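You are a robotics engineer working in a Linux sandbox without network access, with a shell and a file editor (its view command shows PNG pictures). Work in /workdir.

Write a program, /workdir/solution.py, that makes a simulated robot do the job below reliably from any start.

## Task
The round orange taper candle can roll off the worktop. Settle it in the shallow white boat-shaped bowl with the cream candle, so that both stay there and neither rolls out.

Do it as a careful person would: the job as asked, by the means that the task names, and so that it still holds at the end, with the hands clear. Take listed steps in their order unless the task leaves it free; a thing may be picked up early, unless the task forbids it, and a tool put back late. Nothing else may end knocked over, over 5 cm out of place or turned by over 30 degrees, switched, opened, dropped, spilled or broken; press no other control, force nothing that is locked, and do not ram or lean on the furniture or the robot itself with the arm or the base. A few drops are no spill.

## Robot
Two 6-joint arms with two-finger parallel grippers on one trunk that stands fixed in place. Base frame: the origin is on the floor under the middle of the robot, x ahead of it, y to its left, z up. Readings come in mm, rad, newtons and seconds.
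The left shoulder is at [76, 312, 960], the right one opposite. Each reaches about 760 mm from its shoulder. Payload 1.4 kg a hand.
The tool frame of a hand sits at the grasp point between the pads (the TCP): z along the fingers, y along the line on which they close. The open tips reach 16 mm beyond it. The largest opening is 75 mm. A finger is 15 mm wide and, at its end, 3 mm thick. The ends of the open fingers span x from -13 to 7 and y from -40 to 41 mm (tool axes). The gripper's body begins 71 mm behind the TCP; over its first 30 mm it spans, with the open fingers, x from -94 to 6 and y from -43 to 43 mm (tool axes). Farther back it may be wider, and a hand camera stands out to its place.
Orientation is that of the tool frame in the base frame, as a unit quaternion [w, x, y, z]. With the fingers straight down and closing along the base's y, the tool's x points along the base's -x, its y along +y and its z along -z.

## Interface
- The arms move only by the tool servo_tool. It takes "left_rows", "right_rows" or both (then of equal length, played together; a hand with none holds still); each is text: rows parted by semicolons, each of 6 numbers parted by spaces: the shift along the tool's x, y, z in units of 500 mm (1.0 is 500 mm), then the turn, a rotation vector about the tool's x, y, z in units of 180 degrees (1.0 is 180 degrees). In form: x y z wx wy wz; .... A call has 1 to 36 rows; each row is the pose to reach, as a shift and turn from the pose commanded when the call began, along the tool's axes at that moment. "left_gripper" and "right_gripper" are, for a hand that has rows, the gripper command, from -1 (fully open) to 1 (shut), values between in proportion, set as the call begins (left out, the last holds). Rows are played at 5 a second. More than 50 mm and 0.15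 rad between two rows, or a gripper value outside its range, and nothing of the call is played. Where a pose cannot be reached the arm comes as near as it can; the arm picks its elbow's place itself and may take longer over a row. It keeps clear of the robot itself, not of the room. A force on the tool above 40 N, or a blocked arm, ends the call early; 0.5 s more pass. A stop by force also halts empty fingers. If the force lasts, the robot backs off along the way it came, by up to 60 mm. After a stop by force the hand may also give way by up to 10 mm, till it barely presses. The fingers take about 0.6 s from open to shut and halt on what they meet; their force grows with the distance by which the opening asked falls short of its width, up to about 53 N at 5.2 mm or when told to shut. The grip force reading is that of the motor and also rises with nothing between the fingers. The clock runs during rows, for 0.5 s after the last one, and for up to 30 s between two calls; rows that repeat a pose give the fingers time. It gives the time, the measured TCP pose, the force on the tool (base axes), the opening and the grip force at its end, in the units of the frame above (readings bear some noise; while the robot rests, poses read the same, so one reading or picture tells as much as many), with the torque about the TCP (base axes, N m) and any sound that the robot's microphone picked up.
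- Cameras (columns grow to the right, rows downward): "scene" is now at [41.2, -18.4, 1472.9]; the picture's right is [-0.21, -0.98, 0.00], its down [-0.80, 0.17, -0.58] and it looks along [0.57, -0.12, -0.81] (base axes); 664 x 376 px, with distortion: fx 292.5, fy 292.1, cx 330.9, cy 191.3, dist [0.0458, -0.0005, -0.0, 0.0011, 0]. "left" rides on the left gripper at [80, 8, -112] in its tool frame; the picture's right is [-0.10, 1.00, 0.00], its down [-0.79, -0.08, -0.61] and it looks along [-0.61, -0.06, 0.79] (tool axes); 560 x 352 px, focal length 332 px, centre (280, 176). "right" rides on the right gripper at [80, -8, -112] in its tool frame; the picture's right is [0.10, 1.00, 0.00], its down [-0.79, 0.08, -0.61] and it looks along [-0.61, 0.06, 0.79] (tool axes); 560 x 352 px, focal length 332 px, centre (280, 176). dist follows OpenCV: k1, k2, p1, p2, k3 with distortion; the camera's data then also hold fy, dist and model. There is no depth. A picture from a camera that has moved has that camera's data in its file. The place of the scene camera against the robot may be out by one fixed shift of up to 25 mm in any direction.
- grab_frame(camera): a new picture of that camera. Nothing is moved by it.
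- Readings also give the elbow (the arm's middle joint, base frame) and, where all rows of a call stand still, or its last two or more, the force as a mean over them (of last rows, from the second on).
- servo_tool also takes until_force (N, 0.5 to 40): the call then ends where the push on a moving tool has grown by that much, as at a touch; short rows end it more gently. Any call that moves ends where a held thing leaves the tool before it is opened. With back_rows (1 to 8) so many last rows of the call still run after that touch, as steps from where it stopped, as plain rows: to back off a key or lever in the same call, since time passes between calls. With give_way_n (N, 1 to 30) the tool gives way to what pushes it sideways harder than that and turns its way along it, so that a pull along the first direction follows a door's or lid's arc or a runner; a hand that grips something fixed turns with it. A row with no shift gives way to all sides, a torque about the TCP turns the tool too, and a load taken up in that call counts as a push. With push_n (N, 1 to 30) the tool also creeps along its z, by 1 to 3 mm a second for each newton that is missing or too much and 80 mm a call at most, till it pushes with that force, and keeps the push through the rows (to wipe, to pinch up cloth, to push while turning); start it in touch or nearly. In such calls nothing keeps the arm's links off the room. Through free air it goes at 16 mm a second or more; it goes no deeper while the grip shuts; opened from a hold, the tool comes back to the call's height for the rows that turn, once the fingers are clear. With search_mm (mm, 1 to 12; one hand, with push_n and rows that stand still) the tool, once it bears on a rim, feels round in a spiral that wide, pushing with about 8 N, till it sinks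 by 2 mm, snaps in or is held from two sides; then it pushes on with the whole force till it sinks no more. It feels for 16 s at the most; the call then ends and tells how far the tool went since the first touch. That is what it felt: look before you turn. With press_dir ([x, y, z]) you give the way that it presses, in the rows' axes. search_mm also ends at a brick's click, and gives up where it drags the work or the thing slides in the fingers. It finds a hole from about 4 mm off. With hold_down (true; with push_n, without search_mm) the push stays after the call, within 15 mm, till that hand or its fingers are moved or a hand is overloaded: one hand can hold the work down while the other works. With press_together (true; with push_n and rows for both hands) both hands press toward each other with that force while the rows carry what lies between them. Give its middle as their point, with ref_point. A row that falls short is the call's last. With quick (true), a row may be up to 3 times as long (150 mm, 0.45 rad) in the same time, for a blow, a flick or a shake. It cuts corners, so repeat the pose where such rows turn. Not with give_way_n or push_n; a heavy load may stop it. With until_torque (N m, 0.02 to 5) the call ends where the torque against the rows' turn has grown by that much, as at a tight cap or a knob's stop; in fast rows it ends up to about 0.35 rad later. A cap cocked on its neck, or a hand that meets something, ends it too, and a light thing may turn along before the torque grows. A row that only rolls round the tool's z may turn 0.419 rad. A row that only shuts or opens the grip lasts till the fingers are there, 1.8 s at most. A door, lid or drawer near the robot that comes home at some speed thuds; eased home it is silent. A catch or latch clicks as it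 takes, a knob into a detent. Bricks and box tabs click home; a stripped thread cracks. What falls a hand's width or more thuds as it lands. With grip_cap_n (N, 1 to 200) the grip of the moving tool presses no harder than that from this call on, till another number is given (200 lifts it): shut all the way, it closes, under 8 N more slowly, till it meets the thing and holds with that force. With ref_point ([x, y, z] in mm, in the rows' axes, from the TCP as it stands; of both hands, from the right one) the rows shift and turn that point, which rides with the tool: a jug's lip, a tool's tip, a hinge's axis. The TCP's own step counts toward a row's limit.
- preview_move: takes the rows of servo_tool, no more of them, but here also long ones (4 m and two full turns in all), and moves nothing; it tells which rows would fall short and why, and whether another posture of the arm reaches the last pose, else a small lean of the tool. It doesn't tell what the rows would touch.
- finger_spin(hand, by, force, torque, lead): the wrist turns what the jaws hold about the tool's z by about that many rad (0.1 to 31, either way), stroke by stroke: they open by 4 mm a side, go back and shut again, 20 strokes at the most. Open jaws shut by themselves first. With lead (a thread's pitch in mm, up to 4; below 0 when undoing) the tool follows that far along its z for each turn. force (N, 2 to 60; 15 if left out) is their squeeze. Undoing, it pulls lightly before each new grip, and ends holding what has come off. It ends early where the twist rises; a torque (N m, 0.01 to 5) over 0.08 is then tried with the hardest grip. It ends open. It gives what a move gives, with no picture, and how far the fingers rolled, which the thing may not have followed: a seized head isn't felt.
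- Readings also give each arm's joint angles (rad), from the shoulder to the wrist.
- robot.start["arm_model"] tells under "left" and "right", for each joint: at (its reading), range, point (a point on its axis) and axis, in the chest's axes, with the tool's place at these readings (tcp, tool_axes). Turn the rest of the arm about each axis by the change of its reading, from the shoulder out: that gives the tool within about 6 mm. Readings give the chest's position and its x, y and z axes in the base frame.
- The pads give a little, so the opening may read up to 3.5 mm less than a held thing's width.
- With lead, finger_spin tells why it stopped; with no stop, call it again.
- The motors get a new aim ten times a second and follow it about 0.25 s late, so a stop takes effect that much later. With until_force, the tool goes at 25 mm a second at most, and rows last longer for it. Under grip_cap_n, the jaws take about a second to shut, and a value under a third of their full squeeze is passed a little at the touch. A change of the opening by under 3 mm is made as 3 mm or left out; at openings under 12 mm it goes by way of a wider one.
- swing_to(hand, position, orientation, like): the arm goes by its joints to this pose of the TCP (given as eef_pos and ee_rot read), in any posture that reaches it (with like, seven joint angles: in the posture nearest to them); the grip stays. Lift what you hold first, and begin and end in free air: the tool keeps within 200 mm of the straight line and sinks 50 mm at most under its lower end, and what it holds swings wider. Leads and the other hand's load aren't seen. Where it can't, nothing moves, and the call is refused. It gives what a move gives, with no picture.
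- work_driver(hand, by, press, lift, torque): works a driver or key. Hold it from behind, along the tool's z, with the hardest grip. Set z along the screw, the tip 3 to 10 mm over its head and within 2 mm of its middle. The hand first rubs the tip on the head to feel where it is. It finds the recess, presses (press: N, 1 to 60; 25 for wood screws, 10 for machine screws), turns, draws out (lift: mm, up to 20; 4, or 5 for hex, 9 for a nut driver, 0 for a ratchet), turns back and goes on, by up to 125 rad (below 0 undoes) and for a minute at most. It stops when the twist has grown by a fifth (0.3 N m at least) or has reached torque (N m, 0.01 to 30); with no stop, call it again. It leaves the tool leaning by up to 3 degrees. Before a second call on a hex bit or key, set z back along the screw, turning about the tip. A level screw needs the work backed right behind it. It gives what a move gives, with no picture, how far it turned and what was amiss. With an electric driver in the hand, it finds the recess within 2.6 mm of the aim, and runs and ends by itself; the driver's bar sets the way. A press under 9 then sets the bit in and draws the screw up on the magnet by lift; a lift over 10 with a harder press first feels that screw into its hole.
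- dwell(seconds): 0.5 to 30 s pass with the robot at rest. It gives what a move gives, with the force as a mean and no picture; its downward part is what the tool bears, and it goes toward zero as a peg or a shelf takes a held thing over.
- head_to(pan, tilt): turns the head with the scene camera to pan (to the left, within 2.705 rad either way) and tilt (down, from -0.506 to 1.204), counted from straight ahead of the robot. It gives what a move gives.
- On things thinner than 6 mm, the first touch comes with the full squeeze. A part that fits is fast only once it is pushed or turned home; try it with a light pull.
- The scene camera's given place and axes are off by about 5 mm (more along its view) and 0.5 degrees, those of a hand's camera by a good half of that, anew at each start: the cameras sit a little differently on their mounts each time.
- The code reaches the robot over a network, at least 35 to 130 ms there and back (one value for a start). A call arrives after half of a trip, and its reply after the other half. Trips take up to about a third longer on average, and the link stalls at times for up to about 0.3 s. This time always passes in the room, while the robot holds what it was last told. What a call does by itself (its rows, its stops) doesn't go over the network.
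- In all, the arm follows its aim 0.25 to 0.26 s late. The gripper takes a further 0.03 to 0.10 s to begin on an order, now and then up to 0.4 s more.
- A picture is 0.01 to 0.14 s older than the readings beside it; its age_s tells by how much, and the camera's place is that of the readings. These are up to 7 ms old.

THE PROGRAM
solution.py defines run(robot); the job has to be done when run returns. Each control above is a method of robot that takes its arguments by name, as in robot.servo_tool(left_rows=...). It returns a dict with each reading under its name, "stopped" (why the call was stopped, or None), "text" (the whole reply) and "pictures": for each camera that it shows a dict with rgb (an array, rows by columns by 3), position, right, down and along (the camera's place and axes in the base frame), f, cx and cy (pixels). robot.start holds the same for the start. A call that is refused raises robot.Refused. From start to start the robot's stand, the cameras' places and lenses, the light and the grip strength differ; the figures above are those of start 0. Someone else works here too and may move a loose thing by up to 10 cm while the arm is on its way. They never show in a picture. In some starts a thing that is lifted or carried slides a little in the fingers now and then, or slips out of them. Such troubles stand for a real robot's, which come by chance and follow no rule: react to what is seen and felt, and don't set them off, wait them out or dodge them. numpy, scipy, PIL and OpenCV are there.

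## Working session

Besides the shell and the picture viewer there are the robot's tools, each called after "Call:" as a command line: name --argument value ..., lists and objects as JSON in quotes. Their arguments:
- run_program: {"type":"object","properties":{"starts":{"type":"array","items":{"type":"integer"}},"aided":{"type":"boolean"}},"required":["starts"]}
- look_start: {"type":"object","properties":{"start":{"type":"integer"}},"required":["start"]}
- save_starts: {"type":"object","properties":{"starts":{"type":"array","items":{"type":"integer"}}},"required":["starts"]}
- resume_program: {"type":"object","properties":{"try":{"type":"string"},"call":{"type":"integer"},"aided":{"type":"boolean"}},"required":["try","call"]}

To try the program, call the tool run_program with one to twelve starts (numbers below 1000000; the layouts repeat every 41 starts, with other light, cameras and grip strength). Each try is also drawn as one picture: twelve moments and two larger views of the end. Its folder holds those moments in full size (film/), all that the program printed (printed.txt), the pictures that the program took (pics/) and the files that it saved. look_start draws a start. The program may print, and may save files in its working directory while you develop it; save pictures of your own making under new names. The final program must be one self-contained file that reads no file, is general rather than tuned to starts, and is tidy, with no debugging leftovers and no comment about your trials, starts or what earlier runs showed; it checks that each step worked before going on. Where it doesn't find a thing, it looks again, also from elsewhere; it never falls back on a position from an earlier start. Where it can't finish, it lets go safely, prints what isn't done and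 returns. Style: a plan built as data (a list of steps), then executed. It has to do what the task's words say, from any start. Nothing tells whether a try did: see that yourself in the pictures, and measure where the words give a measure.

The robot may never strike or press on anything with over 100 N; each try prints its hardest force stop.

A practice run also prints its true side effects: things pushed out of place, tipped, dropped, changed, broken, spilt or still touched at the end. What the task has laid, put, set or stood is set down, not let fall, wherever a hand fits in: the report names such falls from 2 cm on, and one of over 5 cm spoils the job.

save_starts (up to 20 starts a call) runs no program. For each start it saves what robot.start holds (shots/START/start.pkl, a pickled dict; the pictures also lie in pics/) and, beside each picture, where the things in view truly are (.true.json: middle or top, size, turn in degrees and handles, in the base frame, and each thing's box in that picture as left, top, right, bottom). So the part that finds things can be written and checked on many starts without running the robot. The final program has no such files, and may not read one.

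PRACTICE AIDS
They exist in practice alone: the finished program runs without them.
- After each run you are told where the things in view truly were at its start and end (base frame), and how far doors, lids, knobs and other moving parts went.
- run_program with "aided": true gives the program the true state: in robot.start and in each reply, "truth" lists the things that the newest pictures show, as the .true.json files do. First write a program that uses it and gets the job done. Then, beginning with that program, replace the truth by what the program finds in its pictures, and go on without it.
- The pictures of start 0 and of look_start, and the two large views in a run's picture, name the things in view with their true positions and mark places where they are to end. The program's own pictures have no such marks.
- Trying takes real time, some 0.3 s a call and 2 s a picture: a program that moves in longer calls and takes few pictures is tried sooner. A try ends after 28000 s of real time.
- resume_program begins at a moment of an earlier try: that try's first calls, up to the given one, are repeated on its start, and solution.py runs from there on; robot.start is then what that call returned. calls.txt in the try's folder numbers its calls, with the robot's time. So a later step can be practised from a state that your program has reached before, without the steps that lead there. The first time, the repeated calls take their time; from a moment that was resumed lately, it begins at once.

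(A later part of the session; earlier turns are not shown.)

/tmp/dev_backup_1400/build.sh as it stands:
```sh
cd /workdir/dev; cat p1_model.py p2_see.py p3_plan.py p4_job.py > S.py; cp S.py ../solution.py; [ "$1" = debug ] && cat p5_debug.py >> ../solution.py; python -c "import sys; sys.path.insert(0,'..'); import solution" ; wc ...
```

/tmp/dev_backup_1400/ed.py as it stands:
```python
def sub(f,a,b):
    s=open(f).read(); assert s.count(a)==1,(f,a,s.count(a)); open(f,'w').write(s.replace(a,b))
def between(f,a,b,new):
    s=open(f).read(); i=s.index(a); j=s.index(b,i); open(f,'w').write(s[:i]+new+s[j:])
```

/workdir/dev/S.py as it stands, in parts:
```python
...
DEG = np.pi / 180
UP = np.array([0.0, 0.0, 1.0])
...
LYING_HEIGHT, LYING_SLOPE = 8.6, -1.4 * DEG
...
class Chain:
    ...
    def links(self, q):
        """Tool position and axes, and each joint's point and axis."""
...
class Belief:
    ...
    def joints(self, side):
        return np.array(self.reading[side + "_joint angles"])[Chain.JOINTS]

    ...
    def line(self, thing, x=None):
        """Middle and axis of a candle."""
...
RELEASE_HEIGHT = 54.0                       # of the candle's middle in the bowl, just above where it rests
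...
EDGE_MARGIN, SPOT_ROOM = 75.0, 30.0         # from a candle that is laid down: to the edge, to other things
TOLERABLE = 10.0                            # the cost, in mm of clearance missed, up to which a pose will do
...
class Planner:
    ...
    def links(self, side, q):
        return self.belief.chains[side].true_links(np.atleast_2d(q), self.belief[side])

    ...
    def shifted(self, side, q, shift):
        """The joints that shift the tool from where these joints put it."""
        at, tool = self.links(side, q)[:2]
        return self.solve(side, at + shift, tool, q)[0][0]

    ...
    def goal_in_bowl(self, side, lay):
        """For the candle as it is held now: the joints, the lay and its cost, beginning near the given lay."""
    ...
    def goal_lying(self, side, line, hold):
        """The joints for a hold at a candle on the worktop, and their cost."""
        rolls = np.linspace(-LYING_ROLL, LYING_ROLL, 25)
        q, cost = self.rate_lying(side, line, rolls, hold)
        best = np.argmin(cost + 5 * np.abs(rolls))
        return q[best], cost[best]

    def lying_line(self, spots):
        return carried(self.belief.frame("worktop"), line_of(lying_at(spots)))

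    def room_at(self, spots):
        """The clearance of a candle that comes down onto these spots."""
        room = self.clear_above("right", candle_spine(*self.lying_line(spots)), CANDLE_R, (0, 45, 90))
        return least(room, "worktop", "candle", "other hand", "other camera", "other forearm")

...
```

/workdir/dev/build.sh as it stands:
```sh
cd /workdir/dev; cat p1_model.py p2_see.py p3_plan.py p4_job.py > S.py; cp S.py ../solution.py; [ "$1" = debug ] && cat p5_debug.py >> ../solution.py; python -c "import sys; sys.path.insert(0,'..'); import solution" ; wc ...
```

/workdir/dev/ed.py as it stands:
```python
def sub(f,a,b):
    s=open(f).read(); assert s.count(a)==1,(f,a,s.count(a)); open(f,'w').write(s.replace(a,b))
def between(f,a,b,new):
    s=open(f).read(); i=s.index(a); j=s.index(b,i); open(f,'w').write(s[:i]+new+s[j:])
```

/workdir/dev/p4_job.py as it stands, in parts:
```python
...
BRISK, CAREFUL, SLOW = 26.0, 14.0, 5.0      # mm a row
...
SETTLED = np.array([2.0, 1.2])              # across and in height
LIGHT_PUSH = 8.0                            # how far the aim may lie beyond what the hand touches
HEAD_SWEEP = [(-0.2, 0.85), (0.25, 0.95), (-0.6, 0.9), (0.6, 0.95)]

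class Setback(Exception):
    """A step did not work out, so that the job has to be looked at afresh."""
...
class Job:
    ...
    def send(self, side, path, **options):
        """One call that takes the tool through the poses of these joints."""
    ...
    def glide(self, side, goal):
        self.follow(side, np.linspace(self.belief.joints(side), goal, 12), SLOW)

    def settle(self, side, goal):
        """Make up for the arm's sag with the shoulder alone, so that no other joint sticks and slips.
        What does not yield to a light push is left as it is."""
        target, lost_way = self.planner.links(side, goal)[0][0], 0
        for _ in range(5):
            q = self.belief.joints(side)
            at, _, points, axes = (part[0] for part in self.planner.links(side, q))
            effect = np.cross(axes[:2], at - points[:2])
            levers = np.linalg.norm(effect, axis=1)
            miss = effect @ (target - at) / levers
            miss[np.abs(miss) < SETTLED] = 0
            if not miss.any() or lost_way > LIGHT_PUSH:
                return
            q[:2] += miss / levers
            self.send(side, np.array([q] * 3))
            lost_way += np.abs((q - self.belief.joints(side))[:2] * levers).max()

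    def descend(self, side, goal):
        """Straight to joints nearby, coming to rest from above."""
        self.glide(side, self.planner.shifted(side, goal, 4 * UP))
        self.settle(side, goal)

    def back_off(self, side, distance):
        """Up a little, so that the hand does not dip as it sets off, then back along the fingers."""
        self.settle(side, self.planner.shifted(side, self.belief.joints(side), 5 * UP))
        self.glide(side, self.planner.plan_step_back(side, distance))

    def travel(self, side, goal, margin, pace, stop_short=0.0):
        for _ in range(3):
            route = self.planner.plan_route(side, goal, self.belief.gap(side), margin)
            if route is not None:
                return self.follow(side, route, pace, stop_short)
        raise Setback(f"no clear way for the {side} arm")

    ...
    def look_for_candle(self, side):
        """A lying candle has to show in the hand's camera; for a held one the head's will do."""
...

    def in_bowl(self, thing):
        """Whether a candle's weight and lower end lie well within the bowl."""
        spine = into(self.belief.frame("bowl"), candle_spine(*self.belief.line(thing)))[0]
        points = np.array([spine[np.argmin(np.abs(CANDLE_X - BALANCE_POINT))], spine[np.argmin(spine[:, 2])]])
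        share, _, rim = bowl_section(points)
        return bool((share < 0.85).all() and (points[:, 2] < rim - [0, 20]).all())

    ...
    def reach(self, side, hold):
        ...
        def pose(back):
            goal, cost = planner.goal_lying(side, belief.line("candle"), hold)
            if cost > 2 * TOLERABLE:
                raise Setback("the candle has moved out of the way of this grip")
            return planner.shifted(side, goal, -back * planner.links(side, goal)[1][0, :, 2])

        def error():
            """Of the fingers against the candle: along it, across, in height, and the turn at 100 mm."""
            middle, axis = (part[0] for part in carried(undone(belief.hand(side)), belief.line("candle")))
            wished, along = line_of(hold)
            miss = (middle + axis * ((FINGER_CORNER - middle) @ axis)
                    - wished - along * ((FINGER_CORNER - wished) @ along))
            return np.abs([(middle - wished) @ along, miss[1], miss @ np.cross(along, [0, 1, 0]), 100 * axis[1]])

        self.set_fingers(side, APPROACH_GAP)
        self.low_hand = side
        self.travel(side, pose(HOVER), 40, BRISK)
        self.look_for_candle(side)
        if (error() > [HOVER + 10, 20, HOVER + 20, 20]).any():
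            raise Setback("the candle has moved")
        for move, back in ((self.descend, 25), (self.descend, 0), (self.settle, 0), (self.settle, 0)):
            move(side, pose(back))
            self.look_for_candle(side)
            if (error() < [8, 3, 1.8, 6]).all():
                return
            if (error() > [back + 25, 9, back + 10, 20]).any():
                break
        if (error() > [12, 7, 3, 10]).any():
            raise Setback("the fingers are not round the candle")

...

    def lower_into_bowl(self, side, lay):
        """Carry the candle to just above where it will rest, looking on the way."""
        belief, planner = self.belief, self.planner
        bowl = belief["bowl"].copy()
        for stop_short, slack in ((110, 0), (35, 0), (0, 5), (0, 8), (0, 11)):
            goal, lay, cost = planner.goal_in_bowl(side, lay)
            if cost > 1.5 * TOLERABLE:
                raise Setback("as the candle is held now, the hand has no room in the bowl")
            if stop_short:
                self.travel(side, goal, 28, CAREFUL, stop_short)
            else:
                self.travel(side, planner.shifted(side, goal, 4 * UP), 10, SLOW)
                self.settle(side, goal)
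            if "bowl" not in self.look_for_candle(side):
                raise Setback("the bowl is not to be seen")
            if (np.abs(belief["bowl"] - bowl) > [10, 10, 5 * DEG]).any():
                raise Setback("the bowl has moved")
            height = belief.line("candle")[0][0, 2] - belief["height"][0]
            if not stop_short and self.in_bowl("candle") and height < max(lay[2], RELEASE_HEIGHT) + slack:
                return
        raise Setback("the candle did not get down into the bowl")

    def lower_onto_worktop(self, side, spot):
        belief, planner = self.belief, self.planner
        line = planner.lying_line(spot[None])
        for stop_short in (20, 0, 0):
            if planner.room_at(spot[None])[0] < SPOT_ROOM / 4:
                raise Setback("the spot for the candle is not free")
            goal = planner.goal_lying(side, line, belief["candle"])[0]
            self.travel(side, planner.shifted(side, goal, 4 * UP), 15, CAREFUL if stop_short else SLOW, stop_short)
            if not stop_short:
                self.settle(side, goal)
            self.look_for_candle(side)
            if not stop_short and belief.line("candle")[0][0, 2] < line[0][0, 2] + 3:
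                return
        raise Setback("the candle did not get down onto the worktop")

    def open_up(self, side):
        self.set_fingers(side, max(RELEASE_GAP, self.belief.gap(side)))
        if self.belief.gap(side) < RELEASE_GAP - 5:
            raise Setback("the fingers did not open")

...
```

```bash
cd /workdir/dev && cat > /tmp/e4.py <<'E'
from ed import *
between('p4_job.py','    def settle(self, side, goal):','    def back_off(','''    def settle(self, side, goal):
        """Make up for the arm's sag with the shoulder alone, so that no other joint sticks and slips.
        Gives whether something is in the way that does not yield to a light push."""
        target, lost_way = self.planner.links(side, goal)[0][0], 0
        for _ in range(5):
            q = self.belief.joints(side)
            at, _, points, axes = (part[0] for part in self.planner.links(side, q))
            effect = np.cross(axes[:2], at - points[:2])
            levers = np.linalg.norm(effect, axis=1)
            miss = effect @ (target - at) / levers
            miss[np.abs(miss) < SETTLED] = 0
            if not miss.any():
                return False
            if lost_way > LIGHT_PUSH:
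                break
            q[:2] += miss / levers
            self.send(side, np.array([q] * 3))
            lost_way += np.abs((q - self.belief.joints(side))[:2] * levers).max()
        return lost_way > LIGHT_PUSH

    def descend(self, side, goal):
        """Straight to joints nearby, coming to rest from above. Gives whether something is in the way."""
        self.glide(side, self.planner.shifted(side, goal, 4 * UP))
        return self.settle(side, goal)

    def rise(self, side, height):
        self.glide(side, self.planner.shifted(side, self.belief.joints(side), height * UP))

''')
sub('p4_job.py','''            move(side, pose(back))
            self.look_for_candle(side)
            if (error() < [8, 3, 1.8, 6]).all():
                return
            if (error() > [back + 25, 9, back + 10, 20]).any():
                break
        if (error() > [12, 7, 3, 10]).any():
''','''            touching = move(side, pose(back))
            self.look_for_candle(side)
            if (error() < (FAIR_GRIP if touching else FINE_GRIP)).all():
                return
            if (error() > [back + 25, 9, back + 10, 20]).any():
                break
        if (error() > FAIR_GRIP).any():
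''')
sub('p4_job.py','''HEAD_SWEEP =''','''FINE_GRIP, FAIR_GRIP = [8, 3, 1.8, 6], [12, 7, 4.5, 10]     # errors along, across, in height and in turn
HEAD_SWEEP =''')
between('p4_job.py','    def lower_into_bowl(self, side, lay):','    def open_up(','''    def lower_into_bowl(self, side, lay):
        """Carry the candle to just above where it will rest, or till it touches, looking on the way."""
        belief, planner = self.belief, self.planner
        bowl = belief["bowl"].copy()
        for stop_short, slack in ((110, 0), (35, 0), (0, 10), (0, 14), (0, 22)):
            goal, lay, cost = planner.goal_in_bowl(side, lay)
            if cost > 1.5 * TOLERABLE:
                raise Setback("as the candle is held now, the hand has no room in the bowl")
            wished = max(lay[2], RELEASE_HEIGHT)
            goal = planner.shifted(side, goal, (wished - lay[2]) * UP)
            if stop_short:
                self.travel(side, goal, 28, CAREFUL, stop_short)
            else:
                self.travel(side, planner.shifted(side, goal, 4 * UP), 10, SLOW)
                self.settle(side, goal)
            if "bowl" not in self.look_for_candle(side):
                raise Setback("the bowl is not to be seen")
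            if (np.abs(belief["bowl"] - bowl) > [10, 10, 5 * DEG]).any():
                raise Setback("the bowl has moved")
            if not stop_short:
                if self.in_bowl("candle") and self.candle_height() < wished + slack:
                    return
                self.rise(side, 35)
        raise Setback("the candle did not get down into the bowl")

    def lower_onto_worktop(self, side, spot):
        belief, planner = self.belief, self.planner
        for stop_short in (20, 0, 0):
            if planner.room_at(spot[None])[0] < SPOT_ROOM / 4:
                raise Setback("the spot for the candle is not free")
            goal = planner.goal_lying(side, planner.lying_line(spot[None]), belief["candle"])[0]
            self.travel(side, planner.shifted(side, goal, 4 * UP), 15, CAREFUL if stop_short else SLOW, stop_short)
            touching = not stop_short and self.settle(side, goal)
            self.look_for_candle(side)
            if not stop_short and self.candle_height() < LYING_HEIGHT + (8 if touching else 3):
                return
        self.rise(side, 35)
        raise Setback("the candle did not get down onto the worktop")

''')
sub('p4_job.py','''    def in_bowl(self, thing):''','''    def candle_height(self):
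        """Of its middle over the worktop."""
        return self.belief.line("candle")[0][0, 2] - self.belief["height"][0]

    def in_bowl(self, thing):''')
E
PYTHONPATH=. python /tmp/e4.py && sh build.sh debug; cd ..; for s in 109 110; do echo == $s; sed -n '/^lower_onto/,/^stand_by/p' runs/013_start$s/dbg.txt | grep -v -E "plan_route|scene t=|set_fingers|open_up" | sed -E "s/ \([0-9.]+s\)//; s/array//g; s/np.float64//g; s/, 'gap'.*//; s/inbowl \[[^]]*\]//; s/ +/ /g; s/goal_lying \(\([^)]*\)/goal/" | cut -c1-190; done
```

```text
1449 S.py
== 109
lower_onto_worktop right [ 75. 288.3 -2.8]
 goal, (0.0))
 send (16, 'err', ([-2.1, 0.6, 1.4]), 'F', [2.0, 1.7, -0.9]
 #12 right t=84 bo!:24/0.25 ca:30/1.00 cr!:0/0.00 wo!:7/1.00 h [927.5] bowl [ 688.2 -157.1 52.1] cand [ 534.6 -34.1 960.5 -159.2 -3.8] hold [-60.2 -1.4 59.7 -0.9 -38.6] 
 goal, (0.0))
 send (7, 'err', ([-0.3, 0.9, 1.6]), 'F', [0.5, 0.7, 0.7]
 send (3, 'err', ([-0.9, -0.7, 0.2]), 'F', [0.2, 0.4, 1.7]
 #14 right t=90 bo!:10/0.30 ca:31/1.00 cr!:0/0.00 wo!:13/0.46 h [927.6] bowl [ 688.1 -157.2 52.2] cand [ 528.3 -44.5 935.6 -158.6 -1.1] hold [-60.4 -2.1 60.4 -0.7 -38.6] 
release right
withdraw right
 send (3, 'err', ([ 1.1, -0.3, -0. ]), 'F', [2.5, 2.1, -0.6]
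 send (15, 'err', ([2. , 1.8, 0.6]), 'F', [-0.1, 0.2, -2.2]
stand_by right
== 110
lower_onto_worktop right [ 75. 286.7 3.5]
 goal, (0.0))
 send (15, 'err', ([-2.3, -0.9, -0.7]), 'F', [0.2, 2.5, -0.2]
 #12 right t=82 bo!:11/1.00 ca:25/1.00 cr!:0/0.00 wo!:11/1.00 h [927.3] bowl [ 685.8 -161.1 52. ] cand [ 530.9 -41.3 958.8 -161.3 -3.1] hold [-75.5 -0.3 46.3 -0.5 -26.8] 
 goal, (0.0))
 send (6, 'err', ([1.6, 0.2, 0.9]), 'F', [-0.6, -0.1, -0.6]
 send (3, 'err', ([-0.4, -0.3, -0.8]), 'F', [-0.8, -1.1, 0.7]
 #14 right t=88 bo!:10/0.30 ca:25/1.00 cr!:0/0.00 wo:14/1.00 h [927.3] bowl [ 685.6 -161.1 52. ] cand [ 526.6 -48.4 934.6 -159.1 -0.7] hold [-74.9 -0.5 46. -0.5 -27.2] 
release right
withdraw right
 send (3, 'err', ([ 0.6, 0. , -2.6]), 'F', [2.0, 1.1, -1.6]
 send (3, 'err', ([0.1, 0. , 2.1]), 'F', [1.2, 1.7, -1.4]
 send (3, 'err', ([ 1.3, -0.2, 1.6]), 'F', [-1.7, -1.0, -0.7]
 send (3, 'err', ([-1. , 0.4, 0.2]), 'F', [-3.5, -2.7, -1.2]
 send (15, 'err', ([ 0.8, 0.9, -1.3]), 'F', [0.1, -1.0, -1.9]
stand_by right
```

```bash
cd /workdir; for s in 100 101 102 103 104 105 106 107 108 109 110 111; do echo -n "$s: "; grep -E "^reach|right t=.*hold" runs/013_start$s/dbg.txt | sed -E 's/.*hold \[ *([-0-9.]+) +[-0-9.]+ +([-0-9.]+) +[-0-9.]+ +([-0-9.]+).*/(\1 \2 \3)/; s/^reach right \[ *([-0-9.]+) +[-0-9.]+ +([-0-9.]+) +[-0-9.]+ +([-0-9.]+).*/PLAN(\1 \2 \3)/' | tr '\n' ' '; echo; done
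```

```text
100: PLAN(29.5 -14.3 -40.) PLAN(30.1 -14.8 -40.) PLAN(30.1 -14.8 -40.) (35. -17.3 -40.3) (35.3 -16.8 -40.5) (32.8 -15. -40.6) (32.4 -14.4 -40.9) (32.7 -14.5 -40.8) 
101: PLAN(29.2 -7.7 -31.6) (29.4 -10.7 -31.6) (27.2 -9. -31.1) (28.7 -9.5 -31.2) (27.8 -8.9 -32.) 
102: PLAN(28.6 -13.6 -40.) (28.3 -13.7 -39.9) (29.1 -14.3 -39.7) (28.4 -13.9 -39.8) (29.7 -14. -40.2) (27.2 -11. -37.1) 
103: PLAN(35.8 -18.8 -39.2) (32.6 -14.6 -38.7) (33.6 -14.6 -38.1) (34.5 -14.9 -38.8) (34.1 -15.4 -38.9) 
104: PLAN(44.8 -38.7 -47.7) (45.9 -41.8 -48.) (44.5 -38.7 -48.4) (44.5 -37.7 -48.1) (44.5 -37.4 -48.3) 
105: PLAN(28.7 -13.6 -40.) (27. -9.9 -39.6) (24.6 -7.9 -39.1) (25.6 -8.3 -39.2) (25.8 -8.6 -39.4) 
106: PLAN(30.8 -15.4 -40.) (29.2 -12.6 -39.6) (29.4 -12.5 -39.5) (29.9 -13. -39.6) (30.3 -13.5 -39.1) 
107: PLAN(28.5 -13.5 -40.) (27.1 -13.5 -39.9) (26.5 -12.4 -40.1) (26.9 -12.7 -40.) (27.1 -12.2 -39.5) (27.1 -11.2 -37.6) 
108: PLAN(27.6 -12.8 -40.) (24.6 -11.2 -39.7) (21. -8.8 -39.5) (22.7 -9.3 -40.) (22.5 -9.4 -38.2) 
109: PLAN(-59.6 58.2 -38.7) (-60.5 59.4 -38.4) (-60.2 59.7 -38.6) (-60.4 60.4 -38.6) PLAN(26.4 -5.2 -30.3) (27.9 -3.7 -31.3) (27.4 -3.7 -30.7) (27.7 -4.2 -31.4) (27.7 -4.3 -30.3) 
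110: PLAN(-73.8 47.2 -26.7) (-74.8 45.8 -26.6) (-75.5 46.3 -26.8) (-74.9 46. -27.2) PLAN(30.4 -15.1 -40.) (34.4 -19.4 -40.6) (35. -20.1 -39.7) (34.6 -20. -40.9) (35.4 -20.4 -40.7) 
111: PLAN(28.1 -13.2 -40.) (27.5 -11.3 -39.9) (28.5 -10.8 -38.8) (28.8 -10.4 -38.8) (29.5 -10.2 -38.9) (29.2 -10.1 -38.3) 
```

Call:
run_program --starts '[123,126,129,132,135,141,147,150,200,201,202,203]'

```text
start 123: the program ran to its end; ended at 196 s after 81 calls; force stops 0; side effects: none; picture: runs/014_start123/film.png
truly, at the start (base frame, mm): taper candle middle [425.0, 149.0, 929.0], turned -90.0 degrees; boat-shaped fruit bowl middle [585.0, -108.0, 967.0], turned -128.0 degrees; taper candle middle [534.0, -130.0, 986.0], turned -85.0 degrees; potted fern middle [679.0, 129.0, 1096.0], turned -90.0 degrees
truly, at the end (base frame, mm): taper candle middle [608.0, -115.0, 972.0], turned -33.0 degrees; boat-shaped fruit bowl middle [585.0, -106.0, 967.0], turned -129.0 degrees; taper candle middle [533.0, -128.0, 986.0], turned -86.0 degrees
truly, parts that move: compact oven door turns from 0 (shut) to 105 (open) degrees: 0 at the start, 0 to 0 on the way, 0 at the end
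Done: both candles lie at rest in the bowl.

start 126: the program ran to its end; ended at 113 s after 45 calls; force stops 0; side effects: none; picture: runs/014_start126/film.png
truly, at the start (base frame, mm): taper candle middle [425.0, 149.0, 929.0], turned -90.0 degrees; boat-shaped fruit bowl middle [585.0, -108.0, 967.0], turned -128.0 degrees; taper candle middle [534.0, -130.0, 986.0], turned -85.0 degrees; right oven door middle [355.0, -631.0, 823.0], turned to 0.0 degrees (shut 0.0, open 105.0)
truly, at the end (base frame, mm): taper candle middle [606.0, -117.0, 972.0], turned -34.0 degrees; boat-shaped fruit bowl middle [585.0, -108.0, 967.0], turned -128.0 degrees; taper candle middle [534.0, -130.0, 986.0], turned -85.0 degrees; compact oven door middle [355.0, -630.0, 1370.0], turned to 0.0 degrees (shut 0.0, open 105.0)
truly, parts that move: right oven door turns from 0 (shut) to 105 (open) degrees: 0 at the start, 0 to 0 on the way, 0 at the end; compact oven door turns from 0 (shut) to 105 (open) degrees: 0 at the start, 0 to 0 on the way, 0 at the end
Done: both candles lie at rest in the bowl.

start 129: the program ran to its end; ended at 123 s after 54 calls; force stops 0; side effects: none; picture: runs/014_start129/film.png
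truly, at the start (base frame, mm): taper candle middle [425.0, 149.0, 929.0], turned -90.0 degrees; boat-shaped fruit bowl middle [585.0, -108.0, 967.0], turned -128.0 degrees; taper candle middle [534.0, -130.0, 986.0], turned -85.0 degrees; right oven door middle [355.0, -631.0, 823.0], turned to 0.0 degrees (shut 0.0, open 105.0)
truly, at the end (base frame, mm): taper candle middle [606.0, -117.0, 972.0], turned -32.0 degrees; boat-shaped fruit bowl middle [585.0, -108.0, 967.0], turned -128.0 degrees; taper candle middle [534.0, -130.0, 986.0], turned -82.0 degrees
truly, parts that move: right oven door turns from 0 (shut) to 105 (open) degrees: 0 at the start, 0 to 0 on the way, 0 at the end; compact oven door turns from 0 (shut) to 105 (open) degrees: 0 at the start, 0 to 0 on the way, 0 at the end
Done: both candles lie at rest in the bowl.

start 132: the program ran to its end; ended at 121 s after 46 calls; force stops 0; side effects: none; picture: runs/014_start132/film.png
truly, at the start (base frame, mm): taper candle middle [425.0, 149.0, 929.0], turned -90.0 degrees; boat-shaped fruit bowl middle [585.0, -108.0, 967.0], turned -128.0 degrees; taper candle middle [534.0, -130.0, 986.0], turned -85.0 degrees; right oven door middle [355.0, -631.0, 823.0], turned to 0.0 degrees (shut 0.0, open 105.0); potted fern middle [679.0, 129.0, 1096.0], turned -90.0 degrees
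truly, at the end (base frame, mm): taper candle middle [607.0, -118.0, 973.0], turned -42.0 degrees; boat-shaped fruit bowl middle [585.0, -108.0, 967.0], turned -128.0 degrees; taper candle middle [534.0, -129.0, 986.0], turned -82.0 degrees; potted fern middle [679.0, 129.0, 1096.0], turned -90.0 degrees
truly, parts that move: right oven door turns from 0 (shut) to 105 (open) degrees: 0 at the start, 0 to 0 on the way, 0 at the end
Done: both candles lie at rest in the bowl.

start 135: the program ran to its end; ended at 113 s after 47 calls; force stops 0; side effects: none; picture: runs/014_start135/film.png
truly, at the start (base frame, mm): taper candle middle [425.0, 149.0, 929.0], turned -90.0 degrees; boat-shaped fruit bowl middle [585.0, -108.0, 967.0], turned -128.0 degrees; taper candle middle [534.0, -130.0, 986.0], turned -85.0 degrees; right oven door middle [355.0, -631.0, 823.0], turned to 0.0 degrees (shut 0.0, open 105.0)
truly, at the end (base frame, mm): taper candle middle [606.0, -118.0, 972.0], turned -32.0 degrees; boat-shaped fruit bowl middle [585.0, -108.0, 967.0], turned -128.0 degrees; taper candle middle [534.0, -130.0, 986.0], turned -85.0 degrees; compact oven door middle [355.0, -630.0, 1370.0], turned to 0.0 degrees (shut 0.0, open 105.0)
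truly, parts that move: right oven door turns from 0 (shut) to 105 (open) degrees: 0 at the start, 0 to 0 on the way, 0 at the end; compact oven door turns from 0 (shut) to 105 (open) degrees: 0 at the start, 0 to 0 on the way, 0 at the end
Done: both candles lie at rest in the bowl.

start 141: the program ran to its end; ended at 115 s after 46 calls; force stops 0; side effects: none; picture: runs/014_start141/film.png
truly, at the start (base frame, mm): taper candle middle [525.0, 49.0, 929.0], turned -90.0 degrees; boat-shaped fruit bowl middle [685.0, -208.0, 967.0], turned -128.0 degrees; taper candle middle [634.0, -230.0, 986.0], turned -85.0 degrees
truly, at the end (base frame, mm): taper candle middle [711.0, -207.0, 973.0], turned -69.0 degrees; boat-shaped fruit bowl middle [686.0, -205.0, 967.0], turned -130.0 degrees; taper candle middle [634.0, -226.0, 986.0], turned -87.0 degrees
Done: both candles lie at rest in the bowl.

start 147: the program ran to its end; ended at 115 s after 45 calls; force stops 0; side effects: none; picture: runs/014_start147/film.png
truly, at the start (base frame, mm): taper candle middle [525.0, 49.0, 929.0], turned -90.0 degrees; boat-shaped fruit bowl middle [685.0, -208.0, 967.0], turned -128.0 degrees; taper candle middle [634.0, -230.0, 986.0], turned -85.0 degrees
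truly, at the end (base frame, mm): taper candle middle [708.0, -213.0, 972.0], turned -36.0 degrees; boat-shaped fruit bowl middle [685.0, -207.0, 967.0], turned -129.0 degrees; taper candle middle [634.0, -229.0, 986.0], turned -85.0 degrees
Done: both candles lie at rest in the bowl.

start 150: the program ran to its end; ended at 199 s after 81 calls; force stops 0; side effects: none; picture: runs/014_start150/film.png
truly, at the start (base frame, mm): taper candle middle [525.0, 99.0, 929.0], turned -90.0 degrees; boat-shaped fruit bowl middle [685.0, -158.0, 967.0], turned -128.0 degrees; taper candle middle [634.0, -180.0, 986.0], turned -85.0 degrees; right oven door middle [455.0, -681.0, 823.0], turned to 0.0 degrees (shut 0.0, open 105.0)
truly, at the end (base frame, mm): taper candle middle [711.0, -157.0, 974.0], turned -38.0 degrees; boat-shaped fruit bowl middle [685.0, -158.0, 967.0], turned -128.0 degrees; taper candle middle [634.0, -180.0, 986.0], turned -84.0 degrees
truly, parts that move: right oven door turns from 0 (shut) to 105 (open) degrees: 0 at the start, 0 to 0 on the way, 0 at the end
Done: both candles lie at rest in the bowl.

start 200: the program ran to its end; ended at 115 s after 47 calls; force stops 0; side effects: none; picture: runs/014_start200/film.png
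truly, at the start (base frame, mm): taper candle middle [525.0, 49.0, 929.0], turned -90.0 degrees; boat-shaped fruit bowl middle [685.0, -208.0, 967.0], turned -128.0 degrees; taper candle middle [634.0, -230.0, 986.0], turned -85.0 degrees
truly, at the end (base frame, mm): taper candle middle [708.0, -212.0, 972.0], turned -31.0 degrees; boat-shaped fruit bowl middle [685.0, -208.0, 967.0], turned -128.0 degrees; taper candle middle [634.0, -230.0, 986.0], turned -84.0 degrees
Done: both candles lie at rest in the bowl.

start 201: the program ran to its end; ended at 117 s after 50 calls; force stops 0; side effects: none; picture: runs/014_start201/film.png
truly, at the start (base frame, mm): taper candle middle [475.0, 99.0, 929.0], turned -90.0 degrees; boat-shaped fruit bowl middle [635.0, -158.0, 967.0], turned -128.0 degrees; taper candle middle [584.0, -180.0, 986.0], turned -85.0 degrees; right oven door middle [405.0, -681.0, 823.0], turned to 0.0 degrees (shut 0.0, open 105.0)
truly, at the end (base frame, mm): taper candle middle [657.0, -163.0, 972.0], turned -31.0 degrees; boat-shaped fruit bowl middle [635.0, -158.0, 967.0], turned -128.0 degrees; taper candle middle [584.0, -180.0, 986.0], turned -85.0 degrees
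truly, parts that move: right oven door turns from 0 (shut) to 105 (open) degrees: 0 at the start, 0 to 0 on the way, 0 at the end
Done: both candles lie at rest in the bowl.

start 202: the program ran to its end; ended at 112 s after 43 calls; force stops 0; side effects: none; picture: runs/014_start202/film.png
truly, at the start (base frame, mm): taper candle middle [475.0, 99.0, 929.0], turned -90.0 degrees; boat-shaped fruit bowl middle [635.0, -158.0, 967.0], turned -128.0 degrees; taper candle middle [584.0, -180.0, 986.0], turned -85.0 degrees; right oven door middle [405.0, -681.0, 823.0], turned to 0.0 degrees (shut 0.0, open 105.0)
truly, at the end (base frame, mm): taper candle middle [658.0, -165.0, 972.0], turned -34.0 degrees; boat-shaped fruit bowl middle [635.0, -158.0, 967.0], turned -128.0 degrees; taper candle middle [584.0, -180.0, 986.0], turned -85.0 degrees
truly, parts that move: right oven door turns from 0 (shut) to 105 (open) degrees: 0 at the start, 0 to 0 on the way, 0 at the end
Done: both candles lie at rest in the bowl.

start 203: the program ran to its end; ended at 240 s after 104 calls; force stops 0; side effects: none; picture: runs/014_start203/film.png
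truly, at the start (base frame, mm): taper candle middle [525.0, 99.0, 929.0], turned -90.0 degrees; boat-shaped fruit bowl middle [685.0, -158.0, 967.0], turned -128.0 degrees; taper candle middle [634.0, -180.0, 986.0], turned -85.0 degrees; right oven door middle [455.0, -681.0, 823.0], turned to 0.0 degrees (shut 0.0, open 105.0)
truly, at the end (base frame, mm): taper candle middle [714.0, -155.0, 974.0], turned -39.0 degrees; boat-shaped fruit bowl middle [685.0, -158.0, 967.0], turned -128.0 degrees; taper candle middle [634.0, -180.0, 986.0], turned -81.0 degrees; compact oven door middle [455.0, -680.0, 1370.0], turned to 0.0 degrees (shut 0.0, open 105.0)
truly, parts that move: right oven door turns from 0 (shut) to 105 (open) degrees: 0 at the start, 0 to 0 on the way, 0 at the end; compact oven door turns from 0 (shut) to 105 (open) degrees: 0 at the start, 0 to 0 on the way, 0 at the end
Done: both candles lie at rest in the bowl.
```

```bash
cd /workdir; for s in 123 203; do echo == $s; grep -v -E "plan_route|scene t=|set_fingers|open_up|send" runs/014_start$s/dbg.txt | sed -E "s/ \([0-9.]+s\)//; s/array//g; s/np.float64//g; s/, 'gap'.*//; s/wo!?:[0-9/.]+ h \[[0-9. ]+\]//; s/bowl \[[^]]*\] cand/cand/; s/ +/ /g; s/goal_lying \(\([^)]*\)/goal/; s/goal_in_bowl \(\([^)]*\)/goalb/" | cut -c1-175; done; grep -h plan_bowl runs/01[34]_start*/dbg.txt | grep True | sed -E 's/.*float64\(([-0-9.]+)\).*/\1/' | sort -n | tr '\n' ' '
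```

```text
== 123
survey
calibrate right
 #2 right t=15 bo:64/0.97 ca:46/1.00 cr:64/0.97 cand [ 422.5 141. 941. -178.9 -1.4] inbowl [ 98.1 282.6 8.7 129.4 -1.4] 
 plan_bowl (('right', True), ([-14.5, 0. , 22.6, 0. , -40. ]), ([-26.8, -33.4, 59.5, 168.8, 8.2, 19.8]), (13.1), 'J', ([ 0. , -0.3, -0.2, -7.1, -1.6, 4.7]))
 plan_bowl (('right', False), ([ 26. , 0. , -4.8, 0. , -29.9]), ([ 16.8, -25. , 48.4, -172.4, -9. , 32.7]), (-0.3), 'J', ([ 0. , -0.3, -0.2, -7.1, -1.6, 4.7]))
 plan_shift ('right', (2.7), (2.7), ([-57.5, 0. , 58.7, 0. , -40. ]), ([ 75. , 290.9, -158.5]))
 plan_shift ('left', (0.0), (0.0), ([ 12.3, 0. , 0.5, 0. , -38.9]), ([ 75.7, 291.7, 199.3]))
reach right [-57.5 0. 58.7 0. -40. ]
 goal, (0.0))
 #4 right t=54 bo:22/0.91 ca:64/1.00 cr!:0/0.00 cand [ 417.9 144.3 937.9 -179.2 -1.4] inbowl [ 97.6 287.9 8.5 128.9 -1.4] 
 goal, (0.0))
 #6 right t=60 bo!:17/0.35 ca:64/1.00 cr!:0/0.00 cand [ 418.1 143.9 938. -179.1 -1.3] inbowl [ 97.5 286.9 8.4 128.9 -1.3] 
 goal, (0.0))
 #8 right t=68 bo!:14/0.36 ca:64/1.00 cr!:0/0.00 cand [ 417.8 144.6 937.9 -179.1 -1.3] inbowl [ 97.6 287.5 8.3 128.9 -1.3] 
grip right
lift right
 #10 right t=77 bo:37/0.84 ca:27/0.96 cr!:0/0.00 cand [ 407.6 143.9 970.3 -178.8 -1. ] inbowl [ 91.4 294.3 40.8 129. -1. ] hold [-57.9 -0.3 57.7 0.1 -39.7] 
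lower_onto_worktop right [ 75. 290.9 -2.8]
 goal, (0.0))
 #12 right t=85 bo!:28/0.18 ca:26/1.00 cr!:0/0.00 cand [ 426.5 16.6 958.9 -159.9 -2. ] inbowl [ 3. 200.9 28.8 148. -2. ] hold [-57.1 0.7 59.2 -0.2 -41.1] 
 goal, (0.0))
 #14 right t=92 bo!:22/0.00 ca:24/1.00 cr!:0/0.00 cand [ 425.9 7.1 937.5 -158.7 -0.7] inbowl [ -4.7 195.3 7.3 149.2 -0.7] hold [-57.7 0.5 60.2 0. -41.5] 
release right
withdraw right
stand_by right
survey
 #16 right t=104 bo:52/0.98 ca:46/1.00 cr:64/0.75 cand [ 428.8 2. 935.7 -159.7 -2.3] inbowl [ -8.7 187.7 5.7 148.2 -2.3] 
 plan_bowl (('right', True), ([ 26.8, 0. , -12.1, 0. , -40. ]), ([ 8.6, -15.9, 53.9, -174.6, 1.2, 29.4]), (2.5), 'J', ([ 0.2, -0.3, -0.2, -6.4, -1.8, 5. ]))
reach right [ 26.8 0. -12.1 0. -40. ]
 goal, (2.1))
 #18 right t=126 bo:21/1.00 ca:44/1.00 cr!:0/0.00 cand [ 430.3 3.1 936.8 -160.1 -2.5] inbowl [ -7.3 187.1 6.7 147.6 -2.5] 
 goal, (0.0))
 #20 right t=131 bo!:12/0.25 ca:44/1.00 cr!:0/0.00 cand [ 428.2 2.9 936.9 -160. -2.5] inbowl [ -8.7 188.7 6.8 147.7 -2.5] 
 goal, (0.0))
 #22 right t=139 bo!:10/0.20 ca:45/1.00 cr!:0/0.00 cand [ 426.2 2.7 936.9 -160. -2.5] inbowl [-10. 190.3 6.7 147.8 -2.5] 
grip right
lift right
 #24 right t=148 bo:20/0.75 ca:26/1.00 cr!:0/0.00 cand [ 417.3 -0.9 965.3 -159.6 -1.2] inbowl [-18.2 195.5 35.3 148.2 -1.2] hold [ 31.9 0.8 -15.4 -0.4 -41. ] 
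lower_into_bowl right [ 8.6 -15.9 53.9 -174.6 1.2 29.4]
 goalb, ([ 6.3, -20.3, 51. , -174.7, 0.8, 29.7]), (-0.2))
 #26 right t=158 bo:24/0.92 ca:25/1.00 cr!:0/0.00 cand [ 566. -116.5 1089.5 -125.7 -2.7] inbowl [ -18.8 7. 159.6 -177.9 -2.7] hold [ 31.4 0.6 -15.2 -0.1 -40.5] 
 goalb, ([ 6. , -20.8, 50.5, -174.6, 0.9, 30. ]), (-0.3))
 #28 right t=165 bo:22/0.95 ca:25/1.00 cr!:8/0.00 cand [ 594.2 -114.7 1017.1 -124.5 -0.1] inbowl [ -0.4 -14.6 87.2 -176.8 -0.1] hold [ 33.3 0.5 -16. 0.2 -40.9] 
 goalb, ([ 6. , -22.6, 49.9, -174.5, 0.3, 30. ]), (-0.4))
 #30 right t=174 bo!:17/0.53 ca:26/1.00 cr:17/0.94 cand [ 607.6 -115.6 988.6 -121.7 -0.6] inbowl [ 5.7 -26.6 59.1 -173.9 -0.6] hold [ 32.6 0.9 -15.6 0.2 -40.9] 
release right
withdraw right
stand_by right
survey
 #32 right t=190 bo:63/0.97 ca:64/1.00 cr:48/0.94 cand [ 603.2 -115.4 977.8 -123.1 -4.1] inbowl [ 2.7 -21.7 48.2 -174.8 -4.1] 
stays_at_rest
 #34 right t=195 bo:62/0.95 ca:64/1.00 cr:48/0.96 cand [ 603.5 -115.4 977.7 -123.1 -4.3] inbowl [ 3.1 -21.9 47.8 -174.6 -4.3] 
Done: both candles lie at rest in the bowl.
== 203
survey
calibrate right
 #2 right t=14 bo:68/0.94 ca:41/1.00 cr:64/0.78 cand [ 528.5 94.5 933.5 -179.3 -1.4] inbowl [ 99.2 282.7 8.7 129.1 -1.4] 
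 plan_bowl (('right', True), ([-36.9, 0. , 41.3, 0. , -39.9]), ([-16. , -32.4, 54.2, 170.1, 0.8, 21.6]), (21.4), 'J', ([-0.1, -0. , 0. , -0.4, -0.7, 1.4]))
 plan_bowl (('right', False), ([ 33. , 0. , -16. , 0. , -38.7]), ([ 21.8, -19.2, 53. , -165.3, -9. , 42.3]), (0.4), 'J', ([-0.1, -0. , 0. , -0.4, -0.7, 1.4]))
 plan_shift ('right', (2.7), (2.7), ([-58.5, 0. , 55.3, 0. , -37.6]), ([ 75. , 292.3, -161.5]))
 plan_shift ('left', (0.8), (0.0), ([ 11.7, 0. , 0.6, 0. , -40. ]), ([ 75. , 307. , 191.3]))
reach right [-58.5 0. 55.3 0. -37.6]
 goal, (0.0))
 #4 right t=52 bo:24/1.00 ca:64/0.98 cr!:0/0.00 cand [525.1 94.9 933. 179.9 -1.3] inbowl [ 97.4 286.1 8.4 128.5 -1.3] 
 goal, (0.0))
 #6 right t=59 bo!:19/0.42 ca:64/1.00 cr!:0/0.00 cand [527. 93.7 933.1 179.7 -1.3] inbowl [ 97.8 283.8 8.5 128.2 -1.3] 
 goal, (0.0))
 #8 right t=67 bo!:17/0.35 ca:64/1.00 cr!:0/0.00 cand [525.9 94.4 932.9 179.7 -1.3] inbowl [ 97.8 284.9 8.3 128.2 -1.3] 
 goal, (0.0))
 #10 right t=74 bo!:17/0.35 ca:64/1.00 cr!:0/0.00 cand [526. 94.7 932.8 179.7 -1.3] inbowl [ 98.2 285. 8.3 128.2 -1.3] 
grip right
lift right
 #12 right t=81 bo!:26/0.15 ca:28/1.00 cr!:0/0.00 cand [519.6 93.4 945.3 179.1 0.5] inbowl [ 93.4 288.9 20.9 127.6 0.5] hold [-57.4 -0.4 56.8 0.8 -38. ] 
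lower_onto_worktop right [ 75. 292.3 -2.8]
 goal, (0.0))
 #14 right t=90 bo!:26/0.31 ca:26/1.00 cr!:0/0.00 cand [ 531.7 -28.4 947.4 -160.9 -2.6] inbowl [ 5.6 203.7 23. 147.6 -2.6] hold [-57.6 -0.1 56.5 0.7 -37.9] 
 goal, (0.0))
 #16 right t=97 bo!:13/0.31 ca:26/1.00 cr!:0/0.00 cand [ 530.1 -40.6 933.2 -161.6 -0.9] inbowl [ -4.6 197. 8.7 146.9 -0.9] hold [-58.5 -0. 57. 0.5 -37.8] 
release right
withdraw right
stand_by right
survey
 #18 right t=114 bo:56/0.96 ca:34/0.91 cr:64/0.83 cand [ 528.9 -39.1 932.1 -160.7 -2.1] inbowl [ -4.6 199.7 7.3 148. -2.1] 
 plan_bowl (('right', True), ([ 28.9, 0. , -8.6, 0. , -33.2]), ([ 25. , -16.7, 53.8, -162.9, -11.9, 42. ]), (0.3), 'J', ([ 0.1, -0.2, -0.1, -0.2, -0.4, 1.6]))
reach right [ 28.9 0. -8.6 0. -33.2]
 goal, (0.0))
 #20 right t=137 bo:15/0.87 ca:43/1.00 cr!:0/0.00 cand [ 530.4 -37.1 933. -160.8 -2.1] inbowl [ -2.3 199.6 7.7 147.7 -2.1] 
 goal, (0.0))
 #22 right t=146 bo!:11/0.82 ca:43/1.00 cr!:0/0.00 cand [ 530.5 -37.2 933.3 -160.7 -2. ] inbowl [ -2.3 199.5 7.8 147.8 -2. ] 
 goal, (0.0))
 #24 right t=149 bo!:8/0.25 ca:44/1.00 cr!:0/0.00 cand [ 531.4 -39.2 933.3 -161. -1.9] inbowl [ -3.3 197.5 7.8 147.5 -1.9] 
 goal, (0.0))
 #26 right t=152 bo!:8/0.25 ca:44/1.00 cr!:0/0.00 cand [ 532.1 -39.2 933.4 -161.1 -1.8] inbowl [ -2.8 197.1 7.9 147.5 -1.8] 
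grip right
lift right
 #28 right t=162 bo!:14/0.71 ca:26/1.00 cr!:0/0.00 cand [ 527.1 -42.7 957.8 -160.9 -1.2] inbowl [ -8.8 198.8 32.3 147.7 -1.2] hold [ 27.8 -0.2 -6.5 0. -33.4] 
lower_into_bowl right [ 25. -16.7 53.8 -162.9 -11.9 42. ]
 goalb, ([ 24.5, -17.9, 53.8, -166.2, -11.4, 41.7]), (0.1))
 #30 right t=173 bo:18/1.00 ca:25/1.00 cr!:0/0.00 cand [ 685.1 -158.2 1084. -119.2 -15.8] inbowl [ -0.9 3.4 158.7 -170.7 -15.8] hold [ 27.7 0.5 -7.1 -0.2 -32.4] 
 goalb, ([ 24.6, -19. , 52.8, -164.7, -11.4, 42.5]), (-0.1))
 #32 right t=180 bo!:13/0.85 ca:29/0.97 cr!:12/0.25 cand [ 718.8 -158.9 1011.6 -115.9 -13.8] inbowl [ 19.4 -23.7 86.2 -167.3 -13.8] hold [ 28.9 1.5 -7.9 -0.5 -32.8] 
 goalb, ([ 24. , -21. , 52. , -164.7, -11. , 43.1]), (-0.1))
 #34 right t=194 bo:16/0.94 ca:26/1.00 cr:22/0.77 cand [ 722.7 -154.3 983.4 -113.8 -10.3] inbowl [ 24.4 -24.1 58.1 -165.3 -10.3] hold [ 27.9 0.5 -7. -0.1 -33.2] 
release right
withdraw right
stand_by right
survey
 #36 right t=212 bo:54/0.98 ca:64/1.00 cr:47/0.79 cand [ 715.3 -158.4 976.1 -123.7 -13.6] inbowl [ 14.8 -19.4 50.7 -175.2 -13.6] 
stays_at_rest
 #38 right t=218 bo:54/0.94 ca:64/1.00 cr!:51/0.04 cand [ 715. -158.6 976.1 -123.7 -13.7] inbowl [ 14.7 -19.3 50.6 -175.2 -13.7] 
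survey
 #40 right t=218 bo:53/0.94 ca:64/1.00 cr!:51/0.04 cand [ 715.1 -158.5 976.3 -123.8 -13.7] inbowl [ 14.9 -19.3 50.6 -175.2 -13.7] 
stays_at_rest
 #42 right t=227 bo:53/0.96 ca:64/1.00 cr!:51/0.02 cand [ 698.1 -168. 994.1 -126.4 -8.5] inbowl [ 1. -11.3 68.2 -177.6 -8.5] 
survey
 #44 right t=227 bo:53/0.98 ca:64/1.00 cr!:51/0.02 cand [ 707.4 -164. 980.6 -124.7 -12.4] inbowl [ 12.3 -17.3 54.3 -175.8 -12.4] 
stays_at_rest
 #46 right t=238 bo:53/0.96 ca:64/1.00 cr!:51/0.00 cand [ 708.4 -163.6 979.3 -124.4 -12.9] inbowl [ 13.4 -18. 52.9 -175.6 -12.9] 
Done: both candles lie at rest in the bowl.
-0.2 -0.1 -0.1 0.3 0.7 1.1 1.7 1.8 1.9 2.4 2.5 2.7 2.8 3.7 3.8 4.1 4.6 4.7 5.2 5.9 6.1 7.0 7.2 7.2 7.3 7.3 13.1 14.0 16.9 21.4 23.9 
```

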